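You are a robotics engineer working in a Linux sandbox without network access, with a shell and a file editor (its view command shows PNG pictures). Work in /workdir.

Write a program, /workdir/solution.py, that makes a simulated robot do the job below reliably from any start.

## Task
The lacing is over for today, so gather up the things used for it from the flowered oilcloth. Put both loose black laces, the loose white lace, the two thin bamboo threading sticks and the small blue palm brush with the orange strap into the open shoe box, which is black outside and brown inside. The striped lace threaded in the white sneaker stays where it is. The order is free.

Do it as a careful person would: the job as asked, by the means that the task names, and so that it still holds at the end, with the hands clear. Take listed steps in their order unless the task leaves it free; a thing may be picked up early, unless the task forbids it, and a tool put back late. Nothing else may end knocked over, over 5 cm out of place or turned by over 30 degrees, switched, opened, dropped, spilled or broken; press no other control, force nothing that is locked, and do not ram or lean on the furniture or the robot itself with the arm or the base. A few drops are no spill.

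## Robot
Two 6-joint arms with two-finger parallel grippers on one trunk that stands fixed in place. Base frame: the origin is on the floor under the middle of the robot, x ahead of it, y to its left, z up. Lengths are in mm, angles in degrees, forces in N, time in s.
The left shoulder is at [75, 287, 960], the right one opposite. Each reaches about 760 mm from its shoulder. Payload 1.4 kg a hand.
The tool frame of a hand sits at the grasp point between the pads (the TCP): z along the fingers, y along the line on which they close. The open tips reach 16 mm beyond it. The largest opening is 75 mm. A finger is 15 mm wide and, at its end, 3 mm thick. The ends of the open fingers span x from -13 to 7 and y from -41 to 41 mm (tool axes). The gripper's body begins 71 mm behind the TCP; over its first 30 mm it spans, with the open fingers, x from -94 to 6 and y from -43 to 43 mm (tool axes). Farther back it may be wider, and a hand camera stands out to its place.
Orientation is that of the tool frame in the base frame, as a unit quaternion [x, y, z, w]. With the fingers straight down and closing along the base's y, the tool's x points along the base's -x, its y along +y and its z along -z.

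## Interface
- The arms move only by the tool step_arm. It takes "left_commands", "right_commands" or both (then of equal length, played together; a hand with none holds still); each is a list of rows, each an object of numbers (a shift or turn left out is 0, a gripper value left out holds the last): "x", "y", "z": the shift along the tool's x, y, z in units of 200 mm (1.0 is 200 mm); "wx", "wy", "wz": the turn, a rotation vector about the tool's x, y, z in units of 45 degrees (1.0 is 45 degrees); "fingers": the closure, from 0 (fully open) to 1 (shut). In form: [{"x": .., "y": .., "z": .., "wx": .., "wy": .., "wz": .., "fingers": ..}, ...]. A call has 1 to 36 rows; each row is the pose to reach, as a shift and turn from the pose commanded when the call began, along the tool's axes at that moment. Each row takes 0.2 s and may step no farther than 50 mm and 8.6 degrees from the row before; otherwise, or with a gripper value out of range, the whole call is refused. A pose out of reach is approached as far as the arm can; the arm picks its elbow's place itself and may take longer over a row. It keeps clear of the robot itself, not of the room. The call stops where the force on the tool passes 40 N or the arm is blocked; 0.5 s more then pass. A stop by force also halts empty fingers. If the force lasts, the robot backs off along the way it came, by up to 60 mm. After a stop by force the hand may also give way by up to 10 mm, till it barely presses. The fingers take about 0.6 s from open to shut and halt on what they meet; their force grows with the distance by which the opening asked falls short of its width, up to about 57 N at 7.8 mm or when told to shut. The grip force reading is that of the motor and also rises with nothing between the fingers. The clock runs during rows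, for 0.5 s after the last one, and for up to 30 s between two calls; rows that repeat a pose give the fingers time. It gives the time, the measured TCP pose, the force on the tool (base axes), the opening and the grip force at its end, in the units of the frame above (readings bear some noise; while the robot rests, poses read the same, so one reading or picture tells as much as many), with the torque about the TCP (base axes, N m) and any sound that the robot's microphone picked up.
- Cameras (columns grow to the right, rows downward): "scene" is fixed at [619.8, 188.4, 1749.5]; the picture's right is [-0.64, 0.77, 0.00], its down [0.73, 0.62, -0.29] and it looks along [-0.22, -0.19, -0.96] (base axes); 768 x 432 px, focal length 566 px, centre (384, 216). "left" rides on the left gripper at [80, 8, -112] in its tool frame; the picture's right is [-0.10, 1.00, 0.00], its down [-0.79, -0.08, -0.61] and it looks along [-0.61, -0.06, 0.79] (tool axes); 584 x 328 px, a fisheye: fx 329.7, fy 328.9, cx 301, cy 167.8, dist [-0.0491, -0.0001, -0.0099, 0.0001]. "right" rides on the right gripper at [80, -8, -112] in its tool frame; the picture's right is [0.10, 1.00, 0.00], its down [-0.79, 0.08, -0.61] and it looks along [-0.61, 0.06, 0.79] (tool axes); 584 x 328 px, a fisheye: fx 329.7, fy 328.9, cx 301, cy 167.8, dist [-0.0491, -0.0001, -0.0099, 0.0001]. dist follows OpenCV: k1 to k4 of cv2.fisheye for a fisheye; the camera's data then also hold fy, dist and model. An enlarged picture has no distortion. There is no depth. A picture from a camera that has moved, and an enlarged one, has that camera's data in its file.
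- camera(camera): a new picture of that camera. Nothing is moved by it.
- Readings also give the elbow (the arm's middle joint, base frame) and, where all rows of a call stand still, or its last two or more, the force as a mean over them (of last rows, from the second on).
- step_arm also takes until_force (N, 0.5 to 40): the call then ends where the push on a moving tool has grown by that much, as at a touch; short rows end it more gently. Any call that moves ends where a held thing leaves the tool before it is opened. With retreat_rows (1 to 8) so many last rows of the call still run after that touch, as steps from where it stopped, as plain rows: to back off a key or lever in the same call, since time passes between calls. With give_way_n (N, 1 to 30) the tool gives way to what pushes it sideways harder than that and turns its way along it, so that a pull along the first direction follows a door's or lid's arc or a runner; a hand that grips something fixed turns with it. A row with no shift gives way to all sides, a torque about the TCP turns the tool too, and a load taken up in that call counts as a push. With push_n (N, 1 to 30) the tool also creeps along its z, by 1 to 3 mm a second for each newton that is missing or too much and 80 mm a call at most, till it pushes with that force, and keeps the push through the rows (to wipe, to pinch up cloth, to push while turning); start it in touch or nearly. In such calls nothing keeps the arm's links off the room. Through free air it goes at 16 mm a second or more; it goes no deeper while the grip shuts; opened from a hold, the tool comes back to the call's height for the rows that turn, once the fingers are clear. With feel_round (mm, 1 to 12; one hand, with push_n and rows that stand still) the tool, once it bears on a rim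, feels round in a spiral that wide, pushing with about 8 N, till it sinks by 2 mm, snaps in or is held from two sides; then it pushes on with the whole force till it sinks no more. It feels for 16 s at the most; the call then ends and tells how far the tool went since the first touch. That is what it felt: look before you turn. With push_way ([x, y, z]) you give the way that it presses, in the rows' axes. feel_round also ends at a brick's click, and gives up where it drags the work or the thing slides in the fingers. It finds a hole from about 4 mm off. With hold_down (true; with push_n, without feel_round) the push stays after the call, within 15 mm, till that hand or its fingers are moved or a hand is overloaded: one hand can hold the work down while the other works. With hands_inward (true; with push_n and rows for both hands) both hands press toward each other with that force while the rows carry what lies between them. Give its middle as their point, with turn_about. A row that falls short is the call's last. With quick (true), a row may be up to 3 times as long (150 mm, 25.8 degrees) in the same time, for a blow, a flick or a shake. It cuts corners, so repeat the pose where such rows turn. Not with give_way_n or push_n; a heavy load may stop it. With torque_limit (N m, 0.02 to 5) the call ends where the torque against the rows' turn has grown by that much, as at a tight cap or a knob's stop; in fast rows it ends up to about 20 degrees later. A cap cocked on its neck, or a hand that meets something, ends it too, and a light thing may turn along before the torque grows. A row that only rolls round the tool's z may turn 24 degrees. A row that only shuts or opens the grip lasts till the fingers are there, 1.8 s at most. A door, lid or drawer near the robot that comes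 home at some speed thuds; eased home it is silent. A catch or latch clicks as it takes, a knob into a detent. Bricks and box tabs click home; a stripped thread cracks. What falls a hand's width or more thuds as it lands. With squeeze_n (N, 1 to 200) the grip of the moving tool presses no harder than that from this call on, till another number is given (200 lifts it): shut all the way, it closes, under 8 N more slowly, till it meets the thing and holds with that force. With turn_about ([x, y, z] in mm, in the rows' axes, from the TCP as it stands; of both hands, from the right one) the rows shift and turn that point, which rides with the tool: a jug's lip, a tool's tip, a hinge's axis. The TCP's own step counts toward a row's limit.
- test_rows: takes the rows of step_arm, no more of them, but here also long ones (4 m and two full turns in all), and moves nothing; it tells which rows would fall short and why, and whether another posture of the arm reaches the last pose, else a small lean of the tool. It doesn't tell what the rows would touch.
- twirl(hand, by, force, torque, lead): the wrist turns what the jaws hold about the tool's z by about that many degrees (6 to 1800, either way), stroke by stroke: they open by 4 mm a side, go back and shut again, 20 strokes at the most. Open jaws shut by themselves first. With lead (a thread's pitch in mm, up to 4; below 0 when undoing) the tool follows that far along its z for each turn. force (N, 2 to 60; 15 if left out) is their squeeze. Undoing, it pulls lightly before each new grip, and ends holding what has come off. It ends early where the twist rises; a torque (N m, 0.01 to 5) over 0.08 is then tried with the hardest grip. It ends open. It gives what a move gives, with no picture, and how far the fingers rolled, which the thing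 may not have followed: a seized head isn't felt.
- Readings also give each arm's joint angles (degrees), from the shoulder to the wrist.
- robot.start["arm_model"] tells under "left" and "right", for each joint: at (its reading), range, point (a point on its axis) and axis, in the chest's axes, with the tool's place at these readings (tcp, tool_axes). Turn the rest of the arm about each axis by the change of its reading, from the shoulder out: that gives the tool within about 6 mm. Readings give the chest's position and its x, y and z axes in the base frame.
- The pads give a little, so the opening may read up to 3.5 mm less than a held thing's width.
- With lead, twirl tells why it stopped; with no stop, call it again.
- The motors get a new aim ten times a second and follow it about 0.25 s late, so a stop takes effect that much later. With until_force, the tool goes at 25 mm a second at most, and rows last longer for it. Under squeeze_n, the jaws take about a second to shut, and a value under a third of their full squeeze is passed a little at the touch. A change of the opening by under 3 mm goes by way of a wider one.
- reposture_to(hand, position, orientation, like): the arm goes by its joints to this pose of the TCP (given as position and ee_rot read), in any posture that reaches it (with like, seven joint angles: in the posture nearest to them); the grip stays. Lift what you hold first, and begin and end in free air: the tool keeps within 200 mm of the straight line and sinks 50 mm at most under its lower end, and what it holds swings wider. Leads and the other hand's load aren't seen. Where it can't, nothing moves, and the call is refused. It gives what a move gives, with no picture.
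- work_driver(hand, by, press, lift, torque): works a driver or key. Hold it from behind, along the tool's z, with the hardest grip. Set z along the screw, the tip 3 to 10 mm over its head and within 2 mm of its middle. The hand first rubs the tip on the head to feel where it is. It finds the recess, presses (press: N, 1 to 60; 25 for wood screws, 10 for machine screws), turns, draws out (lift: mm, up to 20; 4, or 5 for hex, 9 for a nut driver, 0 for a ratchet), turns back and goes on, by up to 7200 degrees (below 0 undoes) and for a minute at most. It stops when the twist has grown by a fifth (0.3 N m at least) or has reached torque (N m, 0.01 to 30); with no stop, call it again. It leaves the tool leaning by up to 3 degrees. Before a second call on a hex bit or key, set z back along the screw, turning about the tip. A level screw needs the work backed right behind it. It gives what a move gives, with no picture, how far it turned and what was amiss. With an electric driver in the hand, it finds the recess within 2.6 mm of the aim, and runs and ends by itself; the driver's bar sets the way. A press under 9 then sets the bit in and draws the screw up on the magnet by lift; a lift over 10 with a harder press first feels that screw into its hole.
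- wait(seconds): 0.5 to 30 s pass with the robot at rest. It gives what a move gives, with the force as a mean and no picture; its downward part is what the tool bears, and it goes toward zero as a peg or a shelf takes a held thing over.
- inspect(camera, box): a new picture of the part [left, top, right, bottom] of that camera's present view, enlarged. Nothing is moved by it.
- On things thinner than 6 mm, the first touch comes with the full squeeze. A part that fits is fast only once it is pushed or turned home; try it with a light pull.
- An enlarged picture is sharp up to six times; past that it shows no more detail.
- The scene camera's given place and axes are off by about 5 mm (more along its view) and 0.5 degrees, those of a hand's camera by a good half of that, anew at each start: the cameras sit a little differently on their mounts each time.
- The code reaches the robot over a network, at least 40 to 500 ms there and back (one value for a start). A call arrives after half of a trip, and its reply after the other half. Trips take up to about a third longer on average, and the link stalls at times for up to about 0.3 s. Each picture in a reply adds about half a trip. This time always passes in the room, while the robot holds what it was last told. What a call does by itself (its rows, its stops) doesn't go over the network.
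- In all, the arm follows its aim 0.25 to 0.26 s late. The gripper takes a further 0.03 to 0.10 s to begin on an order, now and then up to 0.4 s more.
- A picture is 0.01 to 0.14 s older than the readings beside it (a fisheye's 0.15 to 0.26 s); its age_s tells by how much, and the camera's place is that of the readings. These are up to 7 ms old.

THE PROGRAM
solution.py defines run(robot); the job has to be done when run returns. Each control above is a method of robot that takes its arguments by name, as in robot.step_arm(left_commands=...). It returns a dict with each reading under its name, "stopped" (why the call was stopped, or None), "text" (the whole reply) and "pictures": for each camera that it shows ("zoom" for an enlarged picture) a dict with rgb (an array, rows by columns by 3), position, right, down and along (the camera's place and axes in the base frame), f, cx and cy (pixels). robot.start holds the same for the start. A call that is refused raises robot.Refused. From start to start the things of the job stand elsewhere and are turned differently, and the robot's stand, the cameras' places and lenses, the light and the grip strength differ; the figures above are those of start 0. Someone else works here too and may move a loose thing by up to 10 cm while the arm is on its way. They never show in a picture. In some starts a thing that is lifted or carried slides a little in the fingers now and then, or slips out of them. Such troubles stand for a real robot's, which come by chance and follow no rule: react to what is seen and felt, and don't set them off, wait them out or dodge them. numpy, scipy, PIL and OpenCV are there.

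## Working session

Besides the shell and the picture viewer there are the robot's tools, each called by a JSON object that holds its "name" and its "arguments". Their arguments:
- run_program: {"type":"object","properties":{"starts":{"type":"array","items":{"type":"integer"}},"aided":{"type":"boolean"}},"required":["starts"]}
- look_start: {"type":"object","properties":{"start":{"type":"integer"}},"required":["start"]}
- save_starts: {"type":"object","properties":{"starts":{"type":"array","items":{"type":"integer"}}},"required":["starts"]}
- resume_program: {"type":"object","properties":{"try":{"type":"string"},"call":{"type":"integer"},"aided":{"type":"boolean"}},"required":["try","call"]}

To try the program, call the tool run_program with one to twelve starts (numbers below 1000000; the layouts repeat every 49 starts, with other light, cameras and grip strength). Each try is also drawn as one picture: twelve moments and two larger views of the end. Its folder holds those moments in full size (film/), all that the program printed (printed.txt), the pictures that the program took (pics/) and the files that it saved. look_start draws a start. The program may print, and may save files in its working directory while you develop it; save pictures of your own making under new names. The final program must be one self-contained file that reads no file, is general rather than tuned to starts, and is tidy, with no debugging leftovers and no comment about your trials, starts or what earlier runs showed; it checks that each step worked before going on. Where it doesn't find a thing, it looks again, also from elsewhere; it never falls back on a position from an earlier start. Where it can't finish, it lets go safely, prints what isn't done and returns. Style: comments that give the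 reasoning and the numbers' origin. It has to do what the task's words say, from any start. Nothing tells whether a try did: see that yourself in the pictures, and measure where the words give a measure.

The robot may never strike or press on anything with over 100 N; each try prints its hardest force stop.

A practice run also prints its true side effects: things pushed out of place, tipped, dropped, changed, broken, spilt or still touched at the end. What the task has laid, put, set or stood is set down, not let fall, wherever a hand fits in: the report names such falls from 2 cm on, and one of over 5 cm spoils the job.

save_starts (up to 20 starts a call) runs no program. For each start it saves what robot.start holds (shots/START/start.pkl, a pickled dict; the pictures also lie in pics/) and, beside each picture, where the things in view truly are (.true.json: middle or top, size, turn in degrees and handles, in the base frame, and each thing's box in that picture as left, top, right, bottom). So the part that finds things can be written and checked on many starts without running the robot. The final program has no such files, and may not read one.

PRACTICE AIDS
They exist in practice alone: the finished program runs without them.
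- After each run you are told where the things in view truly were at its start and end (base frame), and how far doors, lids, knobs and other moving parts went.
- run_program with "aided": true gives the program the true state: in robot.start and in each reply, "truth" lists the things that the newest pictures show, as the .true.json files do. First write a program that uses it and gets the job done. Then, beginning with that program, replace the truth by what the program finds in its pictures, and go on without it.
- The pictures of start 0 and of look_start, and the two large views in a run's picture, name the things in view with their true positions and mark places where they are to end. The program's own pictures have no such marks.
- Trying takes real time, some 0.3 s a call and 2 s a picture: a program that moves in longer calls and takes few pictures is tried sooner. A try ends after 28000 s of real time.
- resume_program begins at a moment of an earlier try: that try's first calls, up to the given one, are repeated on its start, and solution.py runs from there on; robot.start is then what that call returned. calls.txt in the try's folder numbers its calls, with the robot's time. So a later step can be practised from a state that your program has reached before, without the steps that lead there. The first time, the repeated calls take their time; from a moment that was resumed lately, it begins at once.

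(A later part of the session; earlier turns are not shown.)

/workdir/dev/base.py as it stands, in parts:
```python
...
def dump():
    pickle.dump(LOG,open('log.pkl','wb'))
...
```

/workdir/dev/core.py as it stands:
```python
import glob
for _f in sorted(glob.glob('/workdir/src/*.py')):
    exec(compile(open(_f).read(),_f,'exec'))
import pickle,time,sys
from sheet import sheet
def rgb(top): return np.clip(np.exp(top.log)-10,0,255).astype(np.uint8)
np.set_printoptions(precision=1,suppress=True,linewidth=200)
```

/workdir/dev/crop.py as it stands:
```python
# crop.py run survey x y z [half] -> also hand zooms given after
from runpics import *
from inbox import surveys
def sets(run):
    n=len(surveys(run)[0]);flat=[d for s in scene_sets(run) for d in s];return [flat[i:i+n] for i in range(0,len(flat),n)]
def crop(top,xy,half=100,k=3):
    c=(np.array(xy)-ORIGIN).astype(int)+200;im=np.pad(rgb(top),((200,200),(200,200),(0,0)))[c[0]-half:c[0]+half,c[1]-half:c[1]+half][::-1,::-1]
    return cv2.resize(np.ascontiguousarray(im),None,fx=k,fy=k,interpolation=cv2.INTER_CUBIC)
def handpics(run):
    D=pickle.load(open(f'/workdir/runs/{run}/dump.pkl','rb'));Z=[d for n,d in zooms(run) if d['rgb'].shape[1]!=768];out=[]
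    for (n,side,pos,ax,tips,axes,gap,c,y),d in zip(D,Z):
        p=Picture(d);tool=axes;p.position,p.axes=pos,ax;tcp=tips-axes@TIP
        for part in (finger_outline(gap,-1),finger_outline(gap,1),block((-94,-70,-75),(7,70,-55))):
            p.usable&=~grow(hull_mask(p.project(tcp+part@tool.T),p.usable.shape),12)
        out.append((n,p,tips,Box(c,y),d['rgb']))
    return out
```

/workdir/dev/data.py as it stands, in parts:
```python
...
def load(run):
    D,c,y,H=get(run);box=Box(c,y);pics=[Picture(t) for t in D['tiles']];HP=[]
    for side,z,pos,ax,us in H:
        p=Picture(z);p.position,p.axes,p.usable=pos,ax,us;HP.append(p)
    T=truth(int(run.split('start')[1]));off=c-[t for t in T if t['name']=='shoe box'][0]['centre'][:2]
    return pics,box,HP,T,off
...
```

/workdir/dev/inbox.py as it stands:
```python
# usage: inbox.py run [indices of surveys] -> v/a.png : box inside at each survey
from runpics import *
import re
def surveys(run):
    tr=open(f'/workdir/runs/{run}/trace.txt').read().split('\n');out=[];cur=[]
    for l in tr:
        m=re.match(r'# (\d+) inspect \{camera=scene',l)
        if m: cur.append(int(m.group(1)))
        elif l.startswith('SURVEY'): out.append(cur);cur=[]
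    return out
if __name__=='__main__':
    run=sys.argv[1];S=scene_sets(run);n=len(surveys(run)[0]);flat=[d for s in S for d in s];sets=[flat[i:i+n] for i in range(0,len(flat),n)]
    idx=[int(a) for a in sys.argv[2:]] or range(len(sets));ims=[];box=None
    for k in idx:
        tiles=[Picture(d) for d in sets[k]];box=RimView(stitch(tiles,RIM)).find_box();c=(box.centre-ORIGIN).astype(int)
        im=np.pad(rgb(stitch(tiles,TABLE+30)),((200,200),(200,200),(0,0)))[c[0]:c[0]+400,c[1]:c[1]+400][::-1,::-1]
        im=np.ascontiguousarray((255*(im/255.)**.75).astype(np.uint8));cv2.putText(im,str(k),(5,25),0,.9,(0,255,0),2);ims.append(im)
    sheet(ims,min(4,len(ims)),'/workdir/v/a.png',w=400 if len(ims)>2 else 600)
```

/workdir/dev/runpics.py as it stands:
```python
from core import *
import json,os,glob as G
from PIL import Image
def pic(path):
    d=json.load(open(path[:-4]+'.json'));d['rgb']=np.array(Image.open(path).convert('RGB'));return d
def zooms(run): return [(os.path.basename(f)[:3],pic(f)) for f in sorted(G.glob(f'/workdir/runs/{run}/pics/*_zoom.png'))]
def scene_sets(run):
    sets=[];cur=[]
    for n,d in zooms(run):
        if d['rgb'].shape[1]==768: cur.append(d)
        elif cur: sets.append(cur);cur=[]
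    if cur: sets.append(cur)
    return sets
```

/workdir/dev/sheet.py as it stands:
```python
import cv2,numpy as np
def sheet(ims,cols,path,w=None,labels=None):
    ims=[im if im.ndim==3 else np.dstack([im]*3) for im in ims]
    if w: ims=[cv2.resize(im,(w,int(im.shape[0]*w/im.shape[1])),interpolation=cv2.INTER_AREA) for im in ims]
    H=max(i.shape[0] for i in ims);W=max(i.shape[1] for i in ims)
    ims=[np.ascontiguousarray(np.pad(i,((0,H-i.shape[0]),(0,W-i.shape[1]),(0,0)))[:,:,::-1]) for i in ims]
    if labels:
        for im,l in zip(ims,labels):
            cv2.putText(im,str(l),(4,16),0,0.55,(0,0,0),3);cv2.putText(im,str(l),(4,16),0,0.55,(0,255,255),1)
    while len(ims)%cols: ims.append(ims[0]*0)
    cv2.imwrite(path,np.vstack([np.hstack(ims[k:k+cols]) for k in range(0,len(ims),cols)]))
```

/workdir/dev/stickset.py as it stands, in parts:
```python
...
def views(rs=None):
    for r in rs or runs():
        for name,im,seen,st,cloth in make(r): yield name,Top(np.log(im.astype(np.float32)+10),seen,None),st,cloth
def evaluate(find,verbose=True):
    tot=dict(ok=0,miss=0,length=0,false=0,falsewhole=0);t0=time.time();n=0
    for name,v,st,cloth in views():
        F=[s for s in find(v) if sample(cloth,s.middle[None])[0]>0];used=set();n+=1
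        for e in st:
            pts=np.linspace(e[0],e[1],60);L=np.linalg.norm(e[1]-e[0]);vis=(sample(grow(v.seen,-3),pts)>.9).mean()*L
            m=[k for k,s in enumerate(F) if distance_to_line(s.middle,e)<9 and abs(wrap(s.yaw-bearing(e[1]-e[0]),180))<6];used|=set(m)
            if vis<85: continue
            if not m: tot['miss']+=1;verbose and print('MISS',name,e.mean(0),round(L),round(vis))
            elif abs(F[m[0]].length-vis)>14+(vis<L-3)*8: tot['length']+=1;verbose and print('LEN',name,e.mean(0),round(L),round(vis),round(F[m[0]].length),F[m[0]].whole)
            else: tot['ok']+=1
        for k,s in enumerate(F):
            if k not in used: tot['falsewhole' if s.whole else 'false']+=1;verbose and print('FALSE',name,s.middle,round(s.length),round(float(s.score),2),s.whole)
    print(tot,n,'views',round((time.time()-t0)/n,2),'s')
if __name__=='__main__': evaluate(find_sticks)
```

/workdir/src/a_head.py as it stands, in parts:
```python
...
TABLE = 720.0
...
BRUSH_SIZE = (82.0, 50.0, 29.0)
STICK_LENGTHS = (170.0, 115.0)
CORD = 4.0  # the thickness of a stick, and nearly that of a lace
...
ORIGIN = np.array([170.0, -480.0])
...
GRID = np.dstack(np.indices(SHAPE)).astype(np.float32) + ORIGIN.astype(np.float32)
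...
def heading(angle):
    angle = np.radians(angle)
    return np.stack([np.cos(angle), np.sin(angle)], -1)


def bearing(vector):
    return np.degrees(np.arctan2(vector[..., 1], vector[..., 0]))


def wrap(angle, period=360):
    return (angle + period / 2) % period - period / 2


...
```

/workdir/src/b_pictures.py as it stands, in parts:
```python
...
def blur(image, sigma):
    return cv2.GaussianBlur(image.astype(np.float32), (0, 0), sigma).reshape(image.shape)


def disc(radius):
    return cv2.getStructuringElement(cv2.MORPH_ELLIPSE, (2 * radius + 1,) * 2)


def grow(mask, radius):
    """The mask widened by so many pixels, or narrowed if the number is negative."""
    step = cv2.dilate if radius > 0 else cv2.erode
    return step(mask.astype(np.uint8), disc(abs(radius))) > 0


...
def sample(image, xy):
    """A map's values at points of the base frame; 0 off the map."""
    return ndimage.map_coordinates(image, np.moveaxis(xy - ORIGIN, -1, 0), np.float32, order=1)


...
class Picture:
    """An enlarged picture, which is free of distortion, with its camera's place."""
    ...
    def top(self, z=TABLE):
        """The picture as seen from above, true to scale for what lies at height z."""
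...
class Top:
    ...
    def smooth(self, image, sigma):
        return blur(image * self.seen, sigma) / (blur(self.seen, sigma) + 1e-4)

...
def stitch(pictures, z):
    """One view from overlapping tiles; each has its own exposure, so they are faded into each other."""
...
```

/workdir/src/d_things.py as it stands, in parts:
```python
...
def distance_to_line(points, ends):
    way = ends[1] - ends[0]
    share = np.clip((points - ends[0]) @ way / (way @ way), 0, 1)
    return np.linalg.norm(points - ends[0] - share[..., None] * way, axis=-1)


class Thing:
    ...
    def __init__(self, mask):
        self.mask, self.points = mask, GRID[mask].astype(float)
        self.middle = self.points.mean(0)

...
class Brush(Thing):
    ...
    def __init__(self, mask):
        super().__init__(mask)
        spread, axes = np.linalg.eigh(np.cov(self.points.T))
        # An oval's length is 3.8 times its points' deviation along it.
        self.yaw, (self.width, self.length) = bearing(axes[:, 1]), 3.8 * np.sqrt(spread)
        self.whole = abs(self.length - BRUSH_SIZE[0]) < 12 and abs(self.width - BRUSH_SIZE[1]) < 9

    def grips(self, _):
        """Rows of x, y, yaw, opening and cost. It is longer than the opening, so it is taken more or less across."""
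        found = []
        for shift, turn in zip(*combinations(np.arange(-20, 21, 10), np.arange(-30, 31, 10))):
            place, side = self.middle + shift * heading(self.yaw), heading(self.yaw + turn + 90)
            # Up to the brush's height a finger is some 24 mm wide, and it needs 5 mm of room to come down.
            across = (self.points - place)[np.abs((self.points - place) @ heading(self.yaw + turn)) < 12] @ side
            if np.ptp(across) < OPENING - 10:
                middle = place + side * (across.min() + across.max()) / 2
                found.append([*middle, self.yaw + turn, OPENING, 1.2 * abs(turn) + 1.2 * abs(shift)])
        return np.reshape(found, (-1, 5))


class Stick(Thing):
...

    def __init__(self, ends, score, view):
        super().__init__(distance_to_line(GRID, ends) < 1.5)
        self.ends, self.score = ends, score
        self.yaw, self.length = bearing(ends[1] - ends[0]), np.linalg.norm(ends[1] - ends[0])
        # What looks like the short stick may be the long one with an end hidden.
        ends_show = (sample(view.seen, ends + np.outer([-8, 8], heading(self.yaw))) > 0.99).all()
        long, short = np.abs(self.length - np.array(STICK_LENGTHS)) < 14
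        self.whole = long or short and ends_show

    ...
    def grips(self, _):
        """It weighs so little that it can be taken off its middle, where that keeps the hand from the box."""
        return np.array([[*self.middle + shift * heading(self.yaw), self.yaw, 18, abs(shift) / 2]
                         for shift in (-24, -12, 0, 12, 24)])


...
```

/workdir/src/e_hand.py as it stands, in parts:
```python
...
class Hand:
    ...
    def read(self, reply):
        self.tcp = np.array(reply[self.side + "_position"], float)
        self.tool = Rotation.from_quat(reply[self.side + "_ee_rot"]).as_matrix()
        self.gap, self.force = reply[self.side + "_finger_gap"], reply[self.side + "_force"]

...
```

View /workdir/v/a.png

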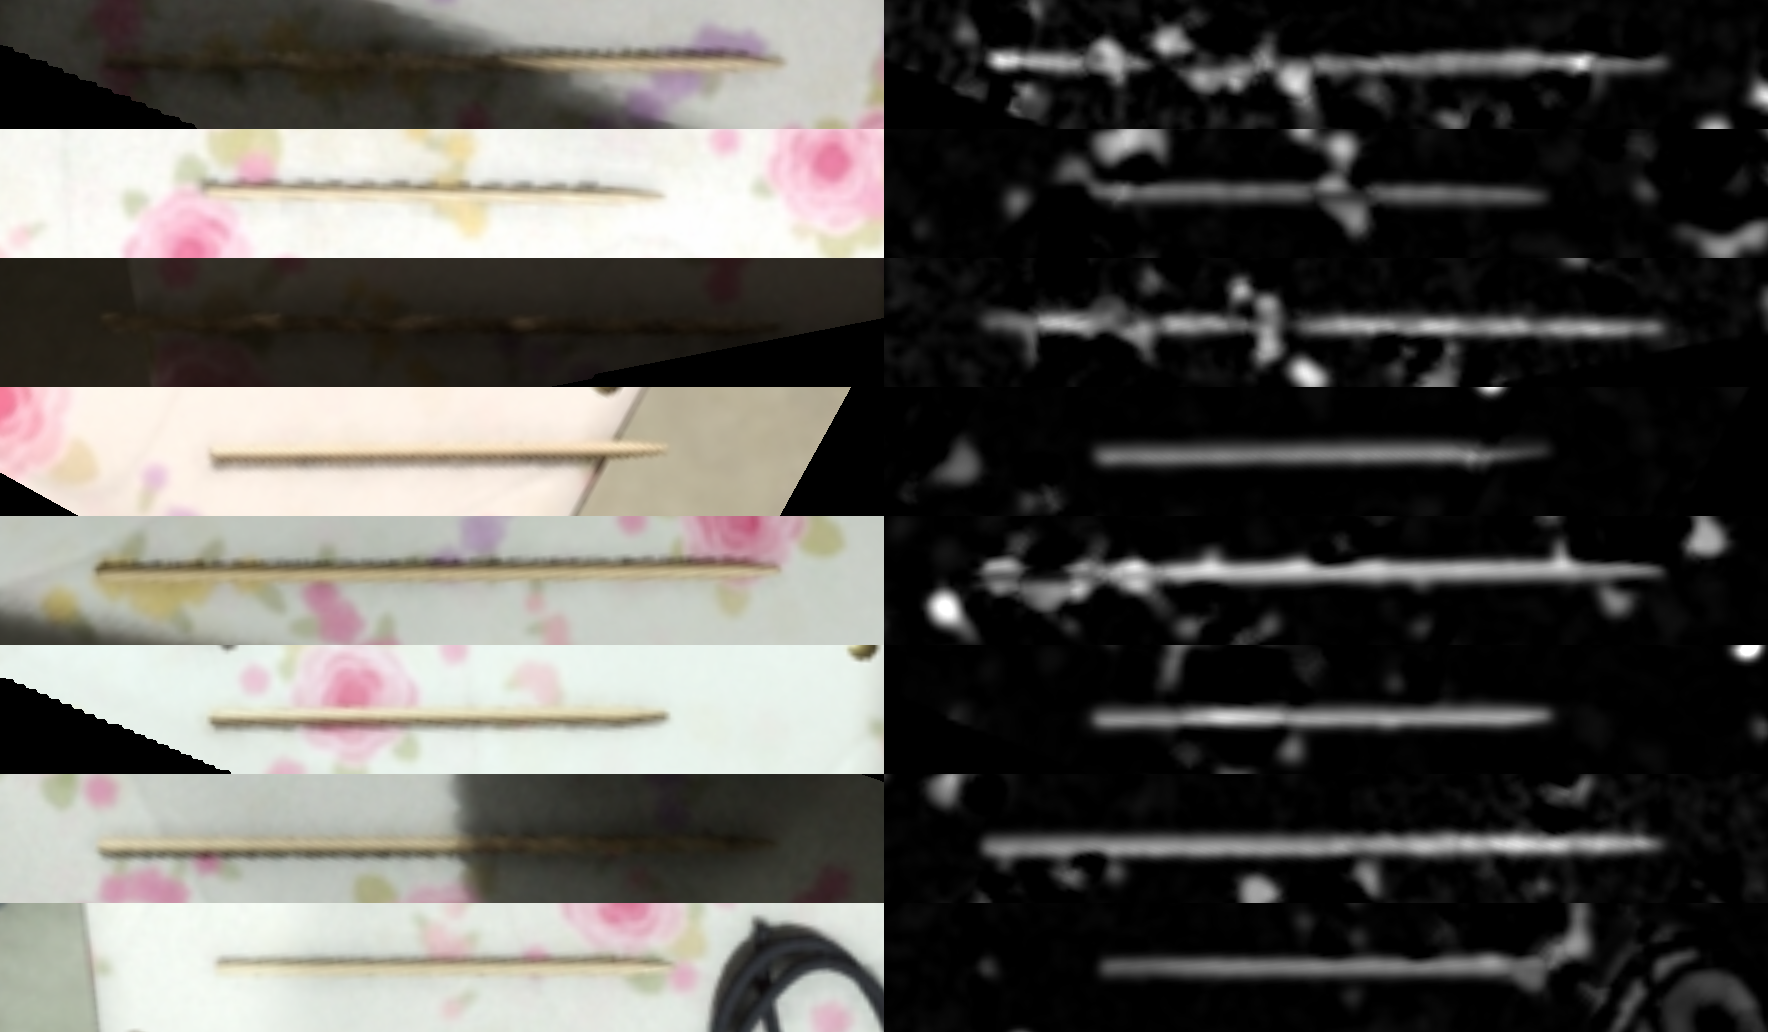

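```bash
cd /workdir/dev && cat > t10.py <<'E'
from stickset import *
def yellow_ridge(strips):
    return strips - np.maximum(np.roll(strips, 5, -1), np.roll(strips, -5, -1))
def best_stretch(values):
    total = np.r_[0, np.cumsum(values)]
    last = np.argmax(total - np.minimum.accumulate(total))
    return np.argmin(total[:last + 1]), last
def trace_stick(yellow, excess, seen, middle, yaw):
    along, across = np.arange(-200.0, 201), np.arange(-9.0, 10)
    stretch=slice(165,236)
    for _ in range(3):
        way, side = heading(yaw), heading(yaw + 90)
        places = middle + along[:, None, None] * way + across[:, None] * side
        strips = ndimage.uniform_filter1d(sample(yellow, places), 3, axis=0)
        known = sample(seen, places[:, 9]) > 0.99
        ridge = yellow_ridge(strips)[:, 8:11].max(1)*known
        level = np.clip(np.percentile(ridge[stretch], 75), 0.08, 0.16)
        raised = sample(excess, places[:, 8:11]).max(1)
        signs = (np.clip(ridge/level*2-0.5, 0, 1) - 2*np.clip(2-raised/level*3, 0, 1))*known
        first,last=best_stretch(signs-0.1)
        if last-first<40: return None
        stretch=slice(first,last)
        weights = np.maximum(strips[stretch, 6:13] - strips[stretch, 6:13].mean(1, keepdims=True), 0) + 1e-6
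        offsets = weights @ across[6:13] / weights.sum(1)
        slope, shift = np.polyfit(along[stretch], offsets, 1, w=np.maximum(signs[stretch], 0.01))
        line = middle + along[:,None]*way + (shift+slope*along[:,None])*side
        ends=line[[first,last-1]]
        middle, yaw = ends.mean(0), bearing(ends[1] - ends[0])
        stretch=slice(200-(last-first)//2,200+(last-first)//2)
    fits=[]
    for L in (170,115):
        sums=np.convolve(signs-0.1*known,np.ones(L),'valid')
        ok=np.arange(len(sums));sums[(ok>(first+last)//2)|(ok+L<(first+last)//2)]=-999
        near=np.nonzero(sums>sums.max()-4)[0]
        k=int(near.mean());fits.append((sums.max(),np.ptp(near),line[[k,k+L-1]]))
    return ends,(signs-0.1)[first:last].sum(),fits,level
def find(view):
    if view.seen.sum() < 500: return []
    yellow = view.smooth(view.yellow, 1)
    yellow = np.where(view.seen, yellow, view.smooth(view.yellow, 4)).astype(np.float32)
    excess=yellow-cv2.dilate(cv2.erode(np.where(view.seen,yellow,9).astype(np.float32),disc(12)),disc(12)).clip(None,9)
    excess=np.where(view.seen,excess,0)
    places = GRID[view.seen]
    centre = (places.min(0) + places.max(0)) / 2
    half = int(np.linalg.norm(np.ptp(places, axis=0)) / 2) + 1
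    both, guesses = np.dstack([yellow, view.seen.astype(np.float32)]), []
    for yaw in range(0, 180, 3):
        way, side = heading(yaw), heading(yaw + 90)
        corner = centre - half * (way + side)
        turned = cv2.warpAffine(both, np.c_[side, 2 * way, corner - ORIGIN][::-1], (2 * half, half), flags=cv2.INTER_LINEAR | cv2.WARP_INVERSE_MAP)
        ridge = np.clip(yellow_ridge(cv2.blur(turned[..., 0], (1, 3)))/0.08,-0.1,1) * (turned[..., 1] > 0.99)
        score = cv2.blur(ridge, (1, 35))
        peaks = (score > 0.5) & (score == cv2.dilate(score, np.ones((31, 11))))
        guesses += [(score[i, j], corner + 2 * i * way + j * side, yaw) for i, j in np.argwhere(peaks)]
    out=[]
    for g, middle, yaw in sorted(guesses, key=lambda guess: -guess[0]):
        if any(distance_to_line(middle, o[0]) < 8 and o[1]>45 for o in out): continue
        r=trace_stick(yellow,excess,view.seen,middle,yaw)
        if r and not any(distance_to_line(r[0].mean(0), o[0]) < 4 and o[1]>r[1]-3 for o in out): out.append((*r,g))
    return out
R=[]
for name,v,st,cloth in views():
    F=[f for f in find(v) if sample(cloth,f[0].mean(0)[None])[0]>0];used=set()
    for e in st:
        pts=np.linspace(e[0],e[1],60);L=np.linalg.norm(e[1]-e[0]);vis=(sample(grow(v.seen,-3),pts)>.9).mean()*L
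        m=[k for k,s in enumerate(F) if distance_to_line(s[0].mean(0),e)<9 and abs(wrap(bearing(s[0][1]-s[0][0])-bearing(e[1]-e[0]),180))<6];used|=set(m)
        if vis>50: R.append((name,'T',L,vis,e,F[m[0]] if m else None))
    R+=[(name,'F',0,0,None,f) for k,f in enumerate(F) if k not in used]
pickle.dump(R,open('/workdir/v/st.pkl','wb'))
E
time python3 t10.py; cat > t11.py <<'E'
from core import *
R=pickle.load(open('/workdir/v/st.pkl','rb'))
def show(r):
    name,t,L,vis,e,f=r
    if f is None: print(name,t,round(L),round(vis),'none');return
    ends,s,fits,level,g=f
    b=fits[0] if fits[0][0]>fits[1][0] else fits[1]
    print(name,t,round(L),round(vis),'len',round(np.linalg.norm(ends[1]-ends[0])),'sum',round(s),'fits',[(round(a),int(p)) for a,p,_ in fits],'lv %.2f g %.2f'%(level,g),'err',e is not None and round(np.linalg.norm(b[2].mean(0)-e.mean(0))),ends.mean(0))
T=[r for r in R if r[1]=='T'];F=[r for r in R if r[1]=='F']
print(len(T),len(F))
for r in sorted(T,key=lambda r:r[5][1] if r[5] else -1)[:14]: show(r)
print('--false')
for r in sorted(F,key=lambda r:-max(r[5][2][0][0],r[5][2][1][0]))[:10]: show(r)
print('--wrong length / ambiguous')
for r in T:
    if r[5] and r[3]>100:
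        f=r[5][2];d=(f[0][0]-f[1][0])*(1 if r[2]>140 else -1)
        if d<20 or np.linalg.norm(f[r[2]<140 and 1 or 0][2].mean(0)-r[4].mean(0))>9: show(r)
E
python3 t11.py
```

```text
93 229
008_start10/4 T 170 51 len 50 sum 45 fits [(44, 7), (44, 7)] lv 0.16 g 0.74 err 25 [ 514.3 -159.8]
014_start4/0 T 170 71 len 62 sum 53 fits [(41, 14), (41, 14)] lv 0.15 g 0.93 err 20 [ 489.6 -200.1]
014_start4/7 T 115 52 len 64 sum 53 fits [(52, 5), (52, 5)] lv 0.16 g 0.96 err 1 [407.  177.7]
013_start19/8 T 115 61 len 61 sum 54 fits [(54, 12), (54, 12)] lv 0.12 g 0.93 err 2 [338.4 173.2]
008_start4/4 T 170 71 len 69 sum 59 fits [(58, 10), (58, 10)] lv 0.16 g 0.99 err 23 [ 492.9 -201.3]
008_start4/0 T 170 74 len 70 sum 59 fits [(50, 14), (50, 14)] lv 0.14 g 0.98 err 21 [ 485.7 -199.4]
013_start23/5 T 115 52 len 98 sum 63 fits [(-57, 58), (57, 3)] lv 0.11 g 0.87 err 4 [387.3  95.7]
013_start23/3 T 170 85 len 84 sum 74 fits [(74, 7), (74, 7)] lv 0.16 g 1.00 err 5 [ 511.5 -187.7]
008_start24/2 T 115 92 len 94 sum 77 fits [(77, 8), (77, 8)] lv 0.16 g 1.00 err 30 [383.1 112.4]
013_start19/6 T 115 115 len 112 sum 77 fits [(-34, 52), (75, 4)] lv 0.15 g 1.00 err 3 [314.9 182.5]
008_start1/4 T 170 85 len 86 sum 77 fits [(77, 6), (77, 6)] lv 0.16 g 1.00 err 2 [ 446.5 -215.8]
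014_start2/4 T 115 92 len 87 sum 78 fits [(78, 11), (78, 11)] lv 0.16 g 1.00 err 36 [341.2 168.9]
012_start13/8 T 115 113 len 112 sum 83 fits [(51, 6), (82, 3)] lv 0.16 g 0.99 err 2 [326.5 132.4]
014_start0/1 T 170 99 len 189 sum 84 fits [(80, 16), (80, 6)] lv 0.16 g 1.00 err 26 [ 519.  -233.1]
--false
012_start13/3 F 0 0 len 198 sum 95 fits [(80, 15), (57, 6)] lv 0.09 g 0.72 err False [ 388.5 -376.5]
014_start0/0 F 0 0 len 174 sum 78 fits [(76, 14), (59, 63)] lv 0.08 g 0.65 err False [ 600.  -334.9]
012_start13/6 F 0 0 len 176 sum 75 fits [(74, 9), (72, 9)] lv 0.08 g 0.83 err False [247.3 -58.5]
008_start7/1 F 0 0 len 88 sum 63 fits [(23, 16), (56, 10)] lv 0.09 g 0.86 err False [485.5 351.7]
014_start4/3 F 0 0 len 168 sum 54 fits [(54, 8), (32, 66)] lv 0.08 g 0.56 err False [ 504.7 -336.6]
014_start2/6 F 0 0 len 111 sum 53 fits [(12, 7), (52, 7)] lv 0.08 g 0.58 err False [288. 220.]
012_start1/3 F 0 0 len 82 sum 48 fits [(48, 8), (48, 8)] lv 0.10 g 0.70 err False [ 763.  -132.8]
008_start24/0 F 0 0 len 52 sum 47 fits [(47, 8), (47, 8)] lv 0.09 g 0.65 err False [ 769.  -147.8]
014_start2/6 F 0 0 len 121 sum 46 fits [(46, 45), (45, 28)] lv 0.08 g 0.58 err False [361.  328.9]
012_start1/6 F 0 0 len 263 sum 77 fits [(46, 23), (36, 4)] lv 0.08 g 0.57 err False [506.4 -13.8]
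--wrong length / ambiguous
008_start13/1 T 115 104 len 107 sum 96 fits [(95, 6), (95, 6)] lv 0.16 g 1.00 err 28 [328.5 133.3]
008_start23/3 T 170 111 len 108 sum 89 fits [(87, 7), (87, 7)] lv 0.16 g 1.00 err 5 [ 500.  -187.4]
008_start24/4 T 170 116 len 120 sum 109 fits [(109, 6), (104, 11)] lv 0.16 g 1.00 err 2 [ 386.  -222.2]
008_start4/3 T 170 170 len 148 sum 110 fits [(108, 7), (97, 10)] lv 0.16 g 1.00 err 3 [ 452. -194.]
008_start7/3 T 170 153 len 168 sum 116 fits [(115, 3), (97, 7)] lv 0.15 g 1.00 err 1 [ 579.9 -118.4]
008_start9/0 T 170 170 len 162 sum 115 fits [(108, 7), (91, 18)] lv 0.16 g 1.00 err 1 [ 416.  -185.5]
008_start9/1 T 115 115 len 96 sum 87 fits [(64, 6), (81, 5)] lv 0.13 g 1.00 err 2 [384.9 107. ]
012_start13/7 T 115 107 len 110 sum 100 fits [(100, 6), (100, 6)] lv 0.16 g 1.00 err 28 [327.5 132.6]
013_start19/3 T 170 102 len 104 sum 93 fits [(93, 7), (93, 7)] lv 0.16 g 1.00 err 4 [ 356.  -150.4]
014_start11/1 T 170 159 len 162 sum 90 fits [(90, 7), (70, 6)] lv 0.16 g 0.99 err 1 [ 474.4 -143.3]
014_start2/5 T 115 115 len 105 sum 92 fits [(66, 12), (84, 6)] lv 0.16 g 1.00 err 2 [338.7 165.1]
014_start4/1 T 170 128 len 140 sum 87 fits [(87, 6), (77, 34)] lv 0.16 g 1.00 err 6 [ 424.5 -189.8]
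014_start4/3 T 170 133 len 120 sum 93 fits [(93, 45), (91, 21)] lv 0.16 g 1.00 err 7 [ 455.1 -195. ]
014_start4/6 T 170 170 len 150 sum 116 fits [(114, 6), (100, 9)] lv 0.16 g 1.00 err 3 [ 453.3 -193.8]
014_start4/8 T 170 159 len 134 sum 107 fits [(89, 55), (103, 8)] lv 0.16 g 1.00 err 22 [ 461.  -195.5]
014_start6/0 T 170 170 len 168 sum 119 fits [(118, 3), (102, 29)] lv 0.16 g 1.00 err 4 [ 453.5 -191.4]
014_start6/1 T 170 144 len 146 sum 106 fits [(104, 31), (102, 9)] lv 0.16 g 1.00 err 11 [ 442.4 -193.4]
014_start6/6 T 170 136 len 124 sum 107 fits [(98, 22), (102, 15)] lv 0.16 g 1.00 err 18 [ 476.1 -187.5]
014_start6/8 T 170 150 len 139 sum 120 fits [(119, 12), (102, 28)] lv 0.16 g 1.00 err 27 [ 467.2 -188.5]
real	0m29.689s
user	0m34.907s
sys	0m1.805s
```

```bash
cd /workdir/dev && cat > t12.py <<'E'
from stickset import *
R=pickle.load(open('/workdir/v/st.pkl','rb'))
F=sorted([r for r in R if r[1]=='F'],key=lambda r:-max(r[5][2][0][0],r[5][2][1][0]))[:6]
F+=[r for r in R if r[1]=='T' and r[0] in('014_start4/8','014_start6/6','008_start4/3') and r[2]>140]
rows=[]
for r in F:
    v=[v for n,v,_,_ in views([r[0].split('/')[0]]) if n==r[0]][0];e=r[5][0] if r[1]=='F' else r[4]
    way=(e[1]-e[0])/np.linalg.norm(e[1]-e[0]);side=np.array([-way[1],way[0]])
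    a=np.arange(-110,111,0.3);c=np.arange(-14,14.1,0.3)
    P=e.mean(0)+a[None,:,None]*way+c[:,None,None]*side
    im=np.dstack([sample(np.exp(v.log[...,k])-10,P) for k in range(3)])*(sample(v.seen,P)>.5)[...,None]
    y=sample(cv2.morphologyEx(v.smooth(v.yellow,1),cv2.MORPH_TOPHAT,disc(5)),P)
    rows.append(np.concatenate([np.clip(im,0,255),np.repeat(np.clip(y*1000,0,255)[...,None],3,2)],1).astype(np.uint8));print(r[0],r[1])
cv2.imwrite('/workdir/v/a.png',np.concatenate(rows,0)[...,::-1])
E
python3 t12.py
```

```text
012_start13/3 F
014_start0/0 F
012_start13/6 F
008_start7/1 F
014_start4/3 F
014_start2/6 F
008_start4/3 T
014_start4/8 T
014_start6/6 T
```

View /workdir/v/a.png

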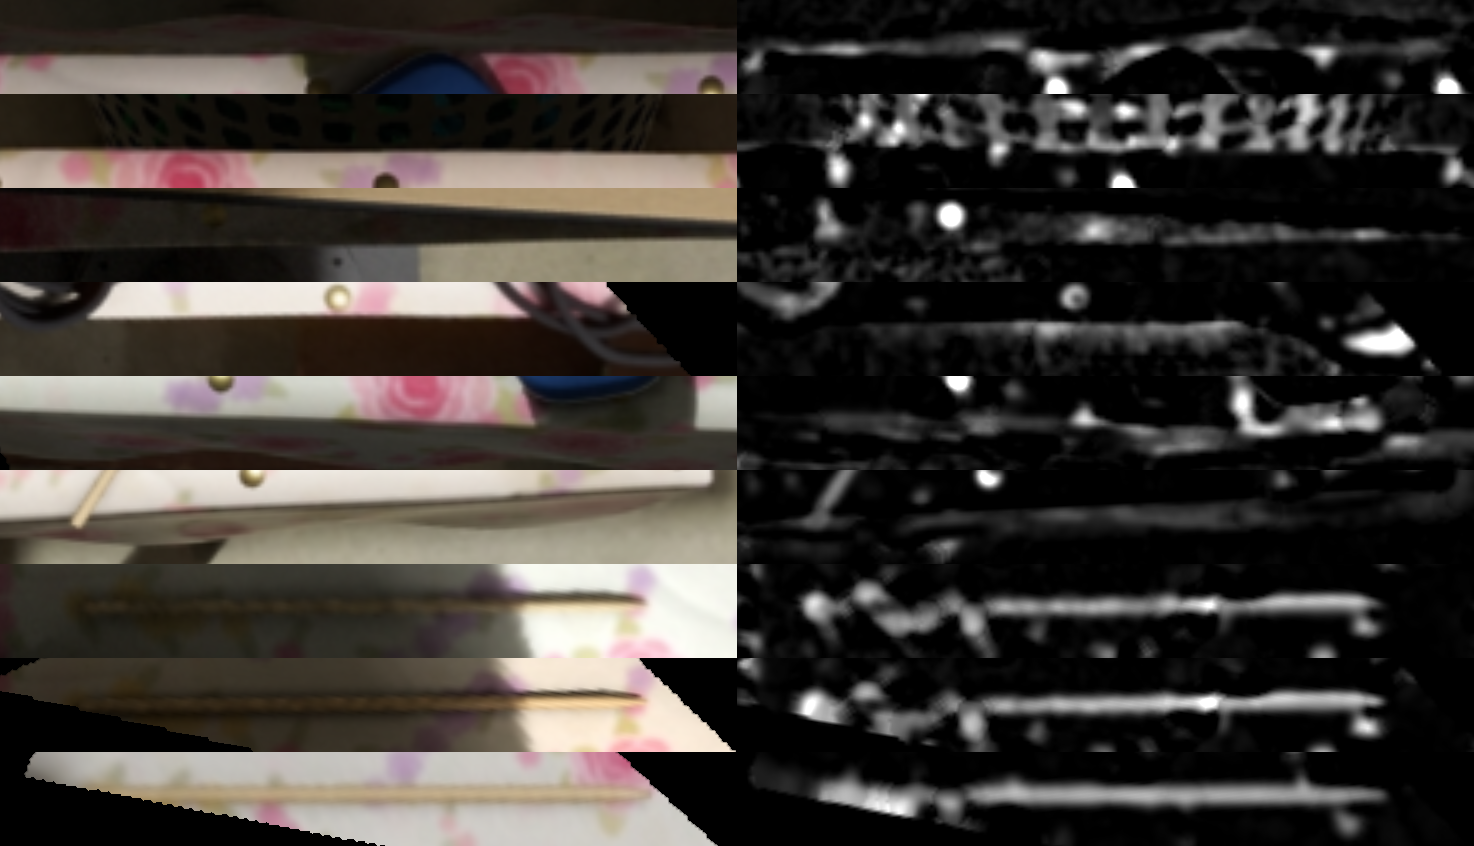

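```bash
cd /workdir && python3 - <<'E'
s=open('src/d_things.py').read()
i=s.index('def yellow_ridge')
s=s[:i]+'''def yellow_ridge(strips):
    """For rows of yellowness and light across lines: how much yellower each place is than 5 mm to both sides.

    A step in brightness, as at the table's edge, has a yellow fringe of up to 0.1, which is taken off.
    """
    yellow, light = strips[..., 0], strips[..., 1]
    fringe = 0.07 * np.minimum(np.abs(np.roll(light, 7, -1) - np.roll(light, -7, -1)), 1.2)
    return yellow - np.maximum(np.roll(yellow, 5, -1), np.roll(yellow, -5, -1)) - fringe


def trace_stick(layers, middle, yaw):
    """Fit a line to the ridge near this guess; gives the stick on it, if there is one."""
    along, across, first, last = np.arange(-200.0, 201), np.arange(-20.0, 21), 165, 236
    for _ in range(3):
        way, side = heading(yaw), heading(yaw + 90)
        places = middle + along[:, None, None] * way + across[:, None] * side
        strips = cv2.blur(np.dstack([sample(layer, places) for layer in layers]), (1, 3))
        known = strips[:, 20, 2] > 0.99
        ridge = yellow_ridge(strips)[:, 19:22].max(1) * known
        # The ridge is 0.1 high where the picture is overexposed, and elsewhere 0.16 or more.
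        level = np.clip(np.percentile(ridge[first:last], 75), 0.08, 0.16)
        # A ridge speaks for the stick, and a line no yellower than the cloth against it. A printed leaf says nothing.
        excess = strips[:, 19:22, 0].max(1) - ndimage.median_filter(np.median(strips[..., 0], 1), 21)
        signs = (np.clip(2 * ridge / level - 0.5, 0, 1) - 2 * np.clip(2 - 3 * excess / level, 0, 1) - 0.1) * known
        total = np.r_[0, np.cumsum(signs)]
        last = np.argmax(total - np.minimum.accumulate(total))
        first = np.argmax(total[:last + 1] == total[:last + 1].min()) + np.sum(total[:last] == total[:last + 1].min()) - 1
        if total[last] - total[first] < 30:
            return None
        core = strips[first:last, 17:24, 0]
        weights = np.maximum(core - core.mean(1, keepdims=True), 0) + 1e-6
        offsets = weights @ across[17:24] / weights.sum(1)
        slope, shift = np.polyfit(along[first:last], offsets, 1, w=np.maximum(signs[first:last], 0.01))
        line = middle + along[:, None] * way + (shift + slope * along[:, None]) * side
        ends = line[[first, last - 1]]
        middle, yaw, half = ends.mean(0), bearing(ends[1] - ends[0]), (last - first) // 2
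        first, last = 200 - half, 200 + half
    # Each way in which a stick of either length could lie there, with the signs summed over it.
    spans = np.array([(start, start + length) for length in STICK_LENGTHS for start in range(401 - length)])
    sums = total[spans[:, 1]] - total[spans[:, 0]]
    likely = spans[sums > sums.max() - 12]
    return Stick(ends, line[[likely.min(), likely.max()]], sums.max()) if sums.max() > 45 else None


def find_sticks(view):
    """Straight yellow lines; the print's yellow leaves are shorter than 35 mm."""
    if view.seen.sum() < 500:
        return []
    layers = [np.where(view.seen, view.smooth(image, 1), view.smooth(image, 4)) for image in (view.yellow, view.light)]
    layers.append(view.seen.astype(np.float32))
    places = GRID[view.seen]
    centre = (places.min(0) + places.max(0)) / 2
    half = int(np.linalg.norm(np.ptp(places, axis=0)) / 2) + 1
    stack, guesses = np.dstack(layers).astype(np.float32), []
    for yaw in range(0, 180, 3):
        way, side = heading(yaw), heading(yaw + 90)
        corner = centre - half * (way + side)
        turned = cv2.warpAffine(stack, np.c_[side, 2 * way, corner - ORIGIN][::-1], (2 * half, half),
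                                flags=cv2.INTER_LINEAR | cv2.WARP_INVERSE_MAP)
        ridge = np.clip(yellow_ridge(cv2.blur(turned, (1, 3))) / 0.08, -0.1, 1) * (turned[..., 2] > 0.99)
        score = cv2.blur(ridge, (1, 35))
        peaks = (score > 0.5) & (score == cv2.dilate(score, np.ones((31, 11))))
        guesses += [(corner + 2 * i * way + j * side, yaw) for i, j in np.argwhere(peaks)]
    sticks = []
    for stick in sorted(filter(None, (trace_stick(layers, *guess) for guess in guesses)), key=lambda stick: -stick.score):
        # Leaves in line with the end of a real stick make a false one that shares this end.
        if all((distance_to_line(stick.points, other.ends) < 4).mean() < 0.2 for other in sticks):
            sticks.append(stick)
    return sticks
'''
a=s.index('    def __init__(self, ends, score, view):');b=s.index('    def grips(self, _):\n        """It weighs')
s=s[:a]+'''    def __init__(self, ends, reach, score):
        """It shows between the ends; hidden or lying over yellow print, it may go on as far as the reach."""
        super().__init__(distance_to_line(GRID, ends) < 1.5)
        self.ends, self.reach, self.score = ends, reach, score
        self.yaw, self.length = bearing(ends[1] - ends[0]), np.linalg.norm(ends[1] - ends[0])
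        self.middle = np.r_[ends, reach].mean(0)
        self.whole = score > 68 and np.linalg.norm(reach[1] - reach[0]) < STICK_LENGTHS[0] + 45

    def outline(self, grip):
        return self.reach - grip

'''+s[b:]
s=s.replace("first = np.argmax(total[:last + 1] == total[:last + 1].min()) + np.sum(total[:last] == total[:last + 1].min()) - 1","first = last - np.argmin(total[last::-1])")
open('src/d_things.py','w').write(s)
s=open('src/a_head.py').read().replace('STICK_LENGTHS = (170.0, 115.0)','STICK_LENGTHS = (170, 115)');open('src/a_head.py','w').write(s)
s=open('dev/stickset.py').read()
a=s.index('def evaluate');b=s.index("if __name__")
s=s[:a]+'''def evaluate(find,rs=None):
    tot=dict(ok=0,miss=0,notwhole=0,short=0,false=0,falsewhole=0);t0=time.time();n=0;S=[];X=[]
    for name,v,st,cloth in views(rs):
        F=[s for s in find(v) if sample(cloth,s.middle[None])[0]>0];used=set();n+=1
        for e in st:
            pts=np.linspace(e[0],e[1],60);L=np.linalg.norm(e[1]-e[0]);vis=(sample(grow(v.seen,-3),pts)>.9).mean()*L
            m=[k for k,s in enumerate(F) if distance_to_line(s.ends.mean(0),e)<9 and abs(wrap(s.yaw-bearing(e[1]-e[0]),180))<6];used|=set(m)
            if not m:
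                if vis>75: tot['miss']+=1;print('MISS',name,e.mean(0),round(L),round(vis))
                continue
            s=F[m[0]];out=distance_to_line(e,s.reach).max();R=np.linalg.norm(s.reach[1]-s.reach[0])
            info=(name,e.mean(0),'L',round(L),'vis',round(vis),'len',round(s.length),'reach',round(R),'out',round(out),'score',round(s.score),'mid',round(np.linalg.norm(s.middle-e.mean(0))))
            if s.whole and (out>10 or np.linalg.norm(s.middle-e.mean(0))>28): tot['short']+=1;print('SHORT',*info)
            elif not s.whole and vis>100: tot['notwhole']+=1;print('NOTWHOLE',*info)
            else: tot['ok']+=1
            if vis>110: S.append(round(s.score));X.append(round(R-L))
        for k,s in enumerate(F):
            if k not in used: tot['falsewhole' if s.whole else 'false']+=1;print('FALSE',name,s.middle,round(s.length),round(float(s.score)),s.whole)
    print(tot,n,'views',round((time.time()-t0)/n,2),'s','lowest scores',sorted(S)[:8],'excess reach',np.percentile(X,[10,50,90]))
if __name__=='__main__': evaluate(find_sticks,sys.argv[1:])
'''
open('dev/stickset.py','w').write(s)
E
cd dev; python3 stickset.py
```

```text
NOTWHOLE 008_start23/0 [391.1 106. ] L 115 vis 115 len 110 reach 125 out 2 score 57 mid 4
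NOTWHOLE 012_start13/8 [324.6 132.3] L 115 vis 113 len 111 reach 125 out 0 score 62 mid 2
NOTWHOLE 013_start19/6 [315.9 185.2] L 115 vis 115 len 73 reach 128 out 3 score 59 mid 10
NOTWHOLE 013_start23/0 [391.1 106. ] L 115 vis 115 len 110 reach 126 out 2 score 59 mid 3
NOTWHOLE 013_start23/8 [391.1 106. ] L 115 vis 105 len 67 reach 127 out 1 score 49 mid 8
NOTWHOLE 014_start2/0 [335.7 165.7] L 115 vis 115 len 97 reach 137 out 2 score 58 mid 2
NOTWHOLE 014_start4/3 [ 445.8 -192.6] L 170 vis 133 len 134 reach 226 out 3 score 105 mid 1
SHORT 014_start4/8 [ 445.8 -192.6] L 170 vis 159 len 117 reach 133 out 38 score 101 mid 21
NOTWHOLE 014_start6/6 [ 455.7 -188.8] L 170 vis 136 len 120 reach 231 out 1 score 101 mid 20
NOTWHOLE 014_start6/8 [ 455.7 -188.8] L 170 vis 150 len 137 reach 228 out 2 score 115 mid 13
{'ok': 82, 'miss': 0, 'notwhole': 9, 'short': 1, 'false': 0, 'falsewhole': 0} 114 views 1.3 s lowest scores [57, 58, 59, 59, 62, 72, 78, 79] excess reach [ 8. 11. 24.]
```

```bash
cd /workdir/dev && cat > t12.py <<'E'
from stickset import *
rows=[]
for n,k in [('008_start23/0',1),('012_start13/8',1),('013_start19/6',1),('013_start23/8',1),('014_start2/0',1),('014_start4/8',0)]:
    v,st=[(v,st) for m,v,st,_ in views([n.split('/')[0]]) if m==n][0];e=sorted(st,key=lambda e:-np.linalg.norm(e[1]-e[0]))[k]
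    way=(e[1]-e[0])/np.linalg.norm(e[1]-e[0]);side=np.array([-way[1],way[0]])
    a=np.arange(-110,111,0.3);c=np.arange(-20,20.1,0.3)
    P=e.mean(0)+a[None,:,None]*way+c[:,None,None]*side
    im=np.dstack([sample(np.exp(v.log[...,k])-10,P) for k in range(3)])*(sample(v.seen,P)>.5)[...,None]
    y=sample(v.smooth(v.yellow,1),P);y-=np.median(y)
    rows.append(np.concatenate([np.clip(im,0,255),np.repeat(np.clip(y*700+60,0,255)[...,None],3,2)],1).astype(np.uint8))
cv2.imwrite('/workdir/v/a.png',np.concatenate(rows,0)[...,::-1])
E
python3 t12.py
```

```text
(no output)
```

View /workdir/v/a.png

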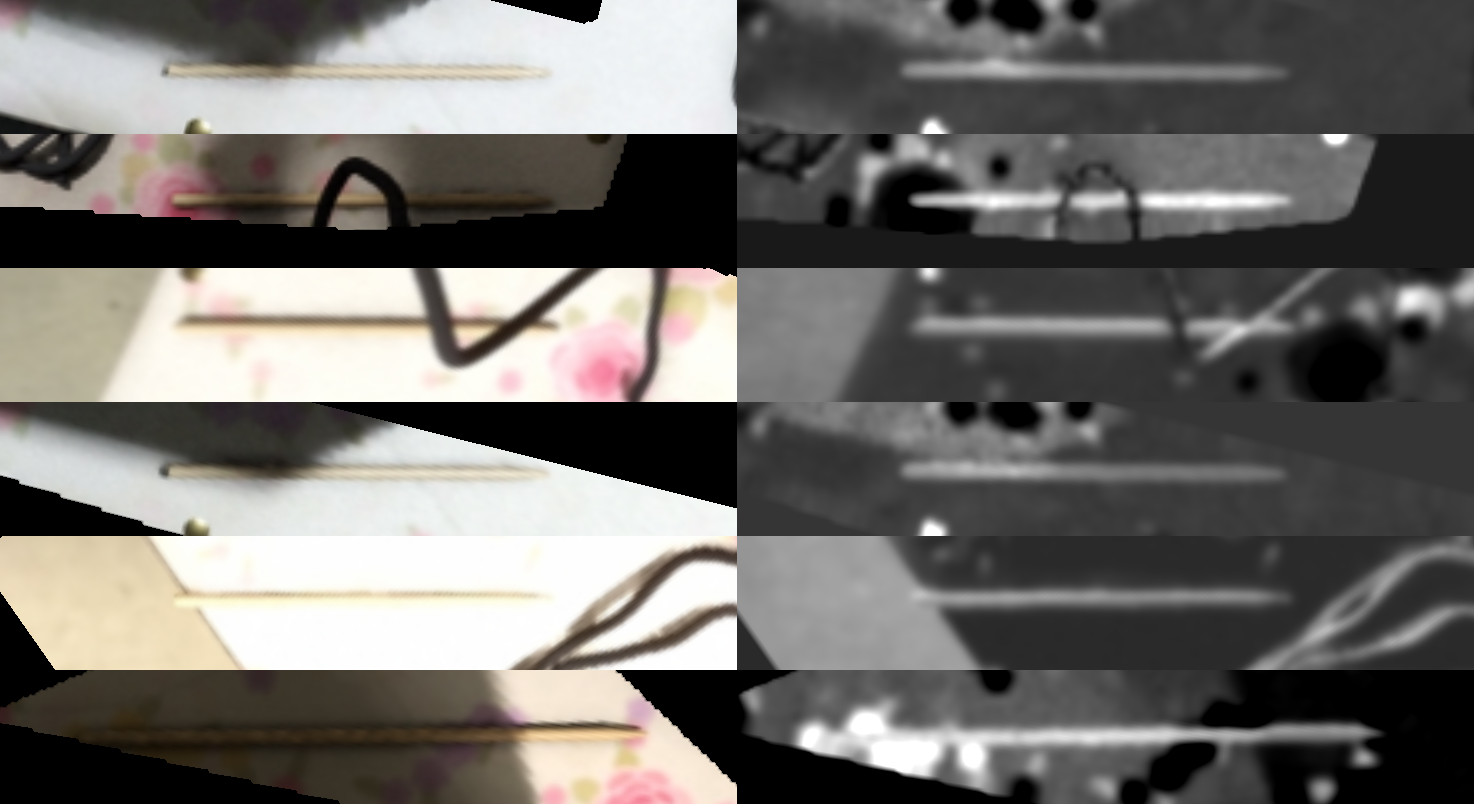

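```bash
cd /workdir && sed -i 's/ndimage.median_filter(np.median(strips\[..., 0\], 1), 21)/ndimage.median_filter(np.percentile(strips[..., 0], 40, axis=1), 41)/; s/if sums.max() > 45 else None/if sums.max() > 30 else None/; s/score > 68 and/score > 55 and/' src/d_things.py && cd dev && python3 stickset.py | sort -k1,1 -s | cut -c1-160 | head -40
```

```text
FALSE 008_start10/2 [546.3 343.4] 36 31 False
FALSE 008_start13/2 [446.2 302.5] 48 30 False
FALSE 008_start13/4 [776.2  72.2] 34 31 False
FALSE 008_start24/0 [ 746.  -118.5] 43 37 False
FALSE 012_start1/8 [667.4  47.2] 40 35 False
FALSE 013_start19/6 [376.4 124.1] 54 35 False
FALSE 014_start17/0 [617.  337.5] 47 42 False
FALSE 014_start2/0 [ 521.5 -242. ] 56 30 False
FALSE 014_start3/0 [603.9 285.6] 43 39 False
FALSE 014_start6/5 [294.8 217.3] 52 34 False
NOTWHOLE 013_start23/8 [391.1 106. ] L 115 vis 105 len 67 reach 125 out 1 score 52 mid 8
NOTWHOLE 014_start4/3 [ 445.8 -192.6] L 170 vis 133 len 134 reach 226 out 3 score 105 mid 1
NOTWHOLE 014_start6/6 [ 455.7 -188.8] L 170 vis 136 len 122 reach 244 out 1 score 102 mid 19
NOTWHOLE 014_start6/8 [ 455.7 -188.8] L 170 vis 150 len 138 reach 233 out 2 score 116 mid 12
{'ok': 90, 'miss': 0, 'notwhole': 4, 'short': 0, 'false': 10, 'falsewhole': 0} 114 views 1.46 s lowest scores [57, 60, 61, 62, 74, 76, 78, 80] excess reach [ 8.
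```

```bash
cd /workdir && sed -i 's/if sums.max() > 30 else None/if sums.max() > 45 else None/' src/d_things.py && cd dev && cat > t12.py <<'E'
from crop import *
run='014_start3'
S=sets(run);print(len(S))
ims=[crop(stitch([Picture(d) for d in S[k]],TABLE+25),(631,-181),80,3) for k in (4,len(S)-1)]
H=[h for h in handpics(run) if h[0]>164 and sample(h[1].top().seen,np.array([[631.,-181]]))[0]>0]
print([(h[0],h[2]) for h in H])
ims+=[crop(h[1].top(TABLE+25),(631,-181),80,3) for h in H[:2]]
cv2.imwrite('/workdir/v/a.png',np.concatenate(ims,1)[...,::-1])
E
python3 t12.py; grep -v '^#' ../runs/014_start3/trace.txt | grep -n 'FETCH blue\|SETBACK\|^!\|placing' | head -12 | cut -c1-220
```

```text
14
[(175, array([ 434.3, -259. ,  905.8])), (190, array([ 557.7, -153.6,  912.8])), (204, array([ 588.8, -303.1,  915. ])), (234, array([481.7,   1.1, 875.7])), (292, array([475.1,   3.4, 876.9])), (321, array([ 630.2, -190.9,  875.2])), (325, array([ 632. , -184.6,  814.2])), (337, array([ 609.1, -213.4,  876.4])), (341, array([ 612.4, -209.9,  814.9])), (354, array([ 432.9, -259.6,  907. ])), (428, array([481.7,  24.1, 878.9])), (459, array([ 434.9, -268.9,  907. ])), (474, array([ 557.5, -152.8,  913.9])), (488, array([ 590.7, -301.9,  915.5])), (491, array([ 610.6, -203.5,  870.9])), (498, array([ 610.3, -204.4,  813. ])), (510, array([ 601.5, -228.9,  876.2])), (514, array([ 600. , -218. ,  815.6])), (526, array([ 603. , -234.9,  871.2])), (531, array([ 605.5, -228.8,  812.2])), (544, array([ 578.1, -190.8,  911.3])), (546, array([ 435.6, -253.4,  899.8])), (561, array([ 557. , -152.9,  912.4])), (575, array([ 590.5, -303.3,  916.2]))]
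9:  placing {hand=right tips=[442.5 -73.3 723. ] gap=75 cost=4.48 yaw=88.08 pitch=0 lean=0}
21:  placing {hand=right tips=[427.9 -27.7 723. ] gap=24 cost=8.91 yaw=283.02 pitch=0 lean=0}
27:FETCH blue palm brush [ 604.8 -187.9] {hand=right tips=[ 605.  -197.7  720. ] gap=75 cost=68 yaw=255.01 pitch=-35 lean=2.5}
32:SETBACK the blue palm brush has been moved
35:FETCH blue palm brush [ 608.9 -250.9] {hand=right tips=[ 609.  -250.9  720. ] gap=75 cost=56 yaw=273.72 pitch=-5 lean=17.5}
41:  placing {hand=right tips=[484.  -29.7 723.5] gap=75 cost=43.27 yaw=148.08 pitch=-5 lean=0}
42:! 164 stopped in row 32 (right hand): the held thing left the tool; the commanded pose is now the measured one (stopped in row 32 (right hand): the held thing left the tool; the commanded pose is now the measured one)
43:SETBACK the right arm stopped: stopped in row 32 (right hand): the held thing left the tool; the commanded pose is now the measured one
80:  placing {hand=left tips=[485.4  15.4 726.7] gap=55 cost=36.88 yaw=223.09 pitch=-5 lean=6}
92:  placing {hand=left tips=[477.4  15.6 729.9] gap=55 cost=57.84 yaw=253.09 pitch=-5 lean=12}
102:SETBACK the black lace has been moved
110:SETBACK the black lace has been moved
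```

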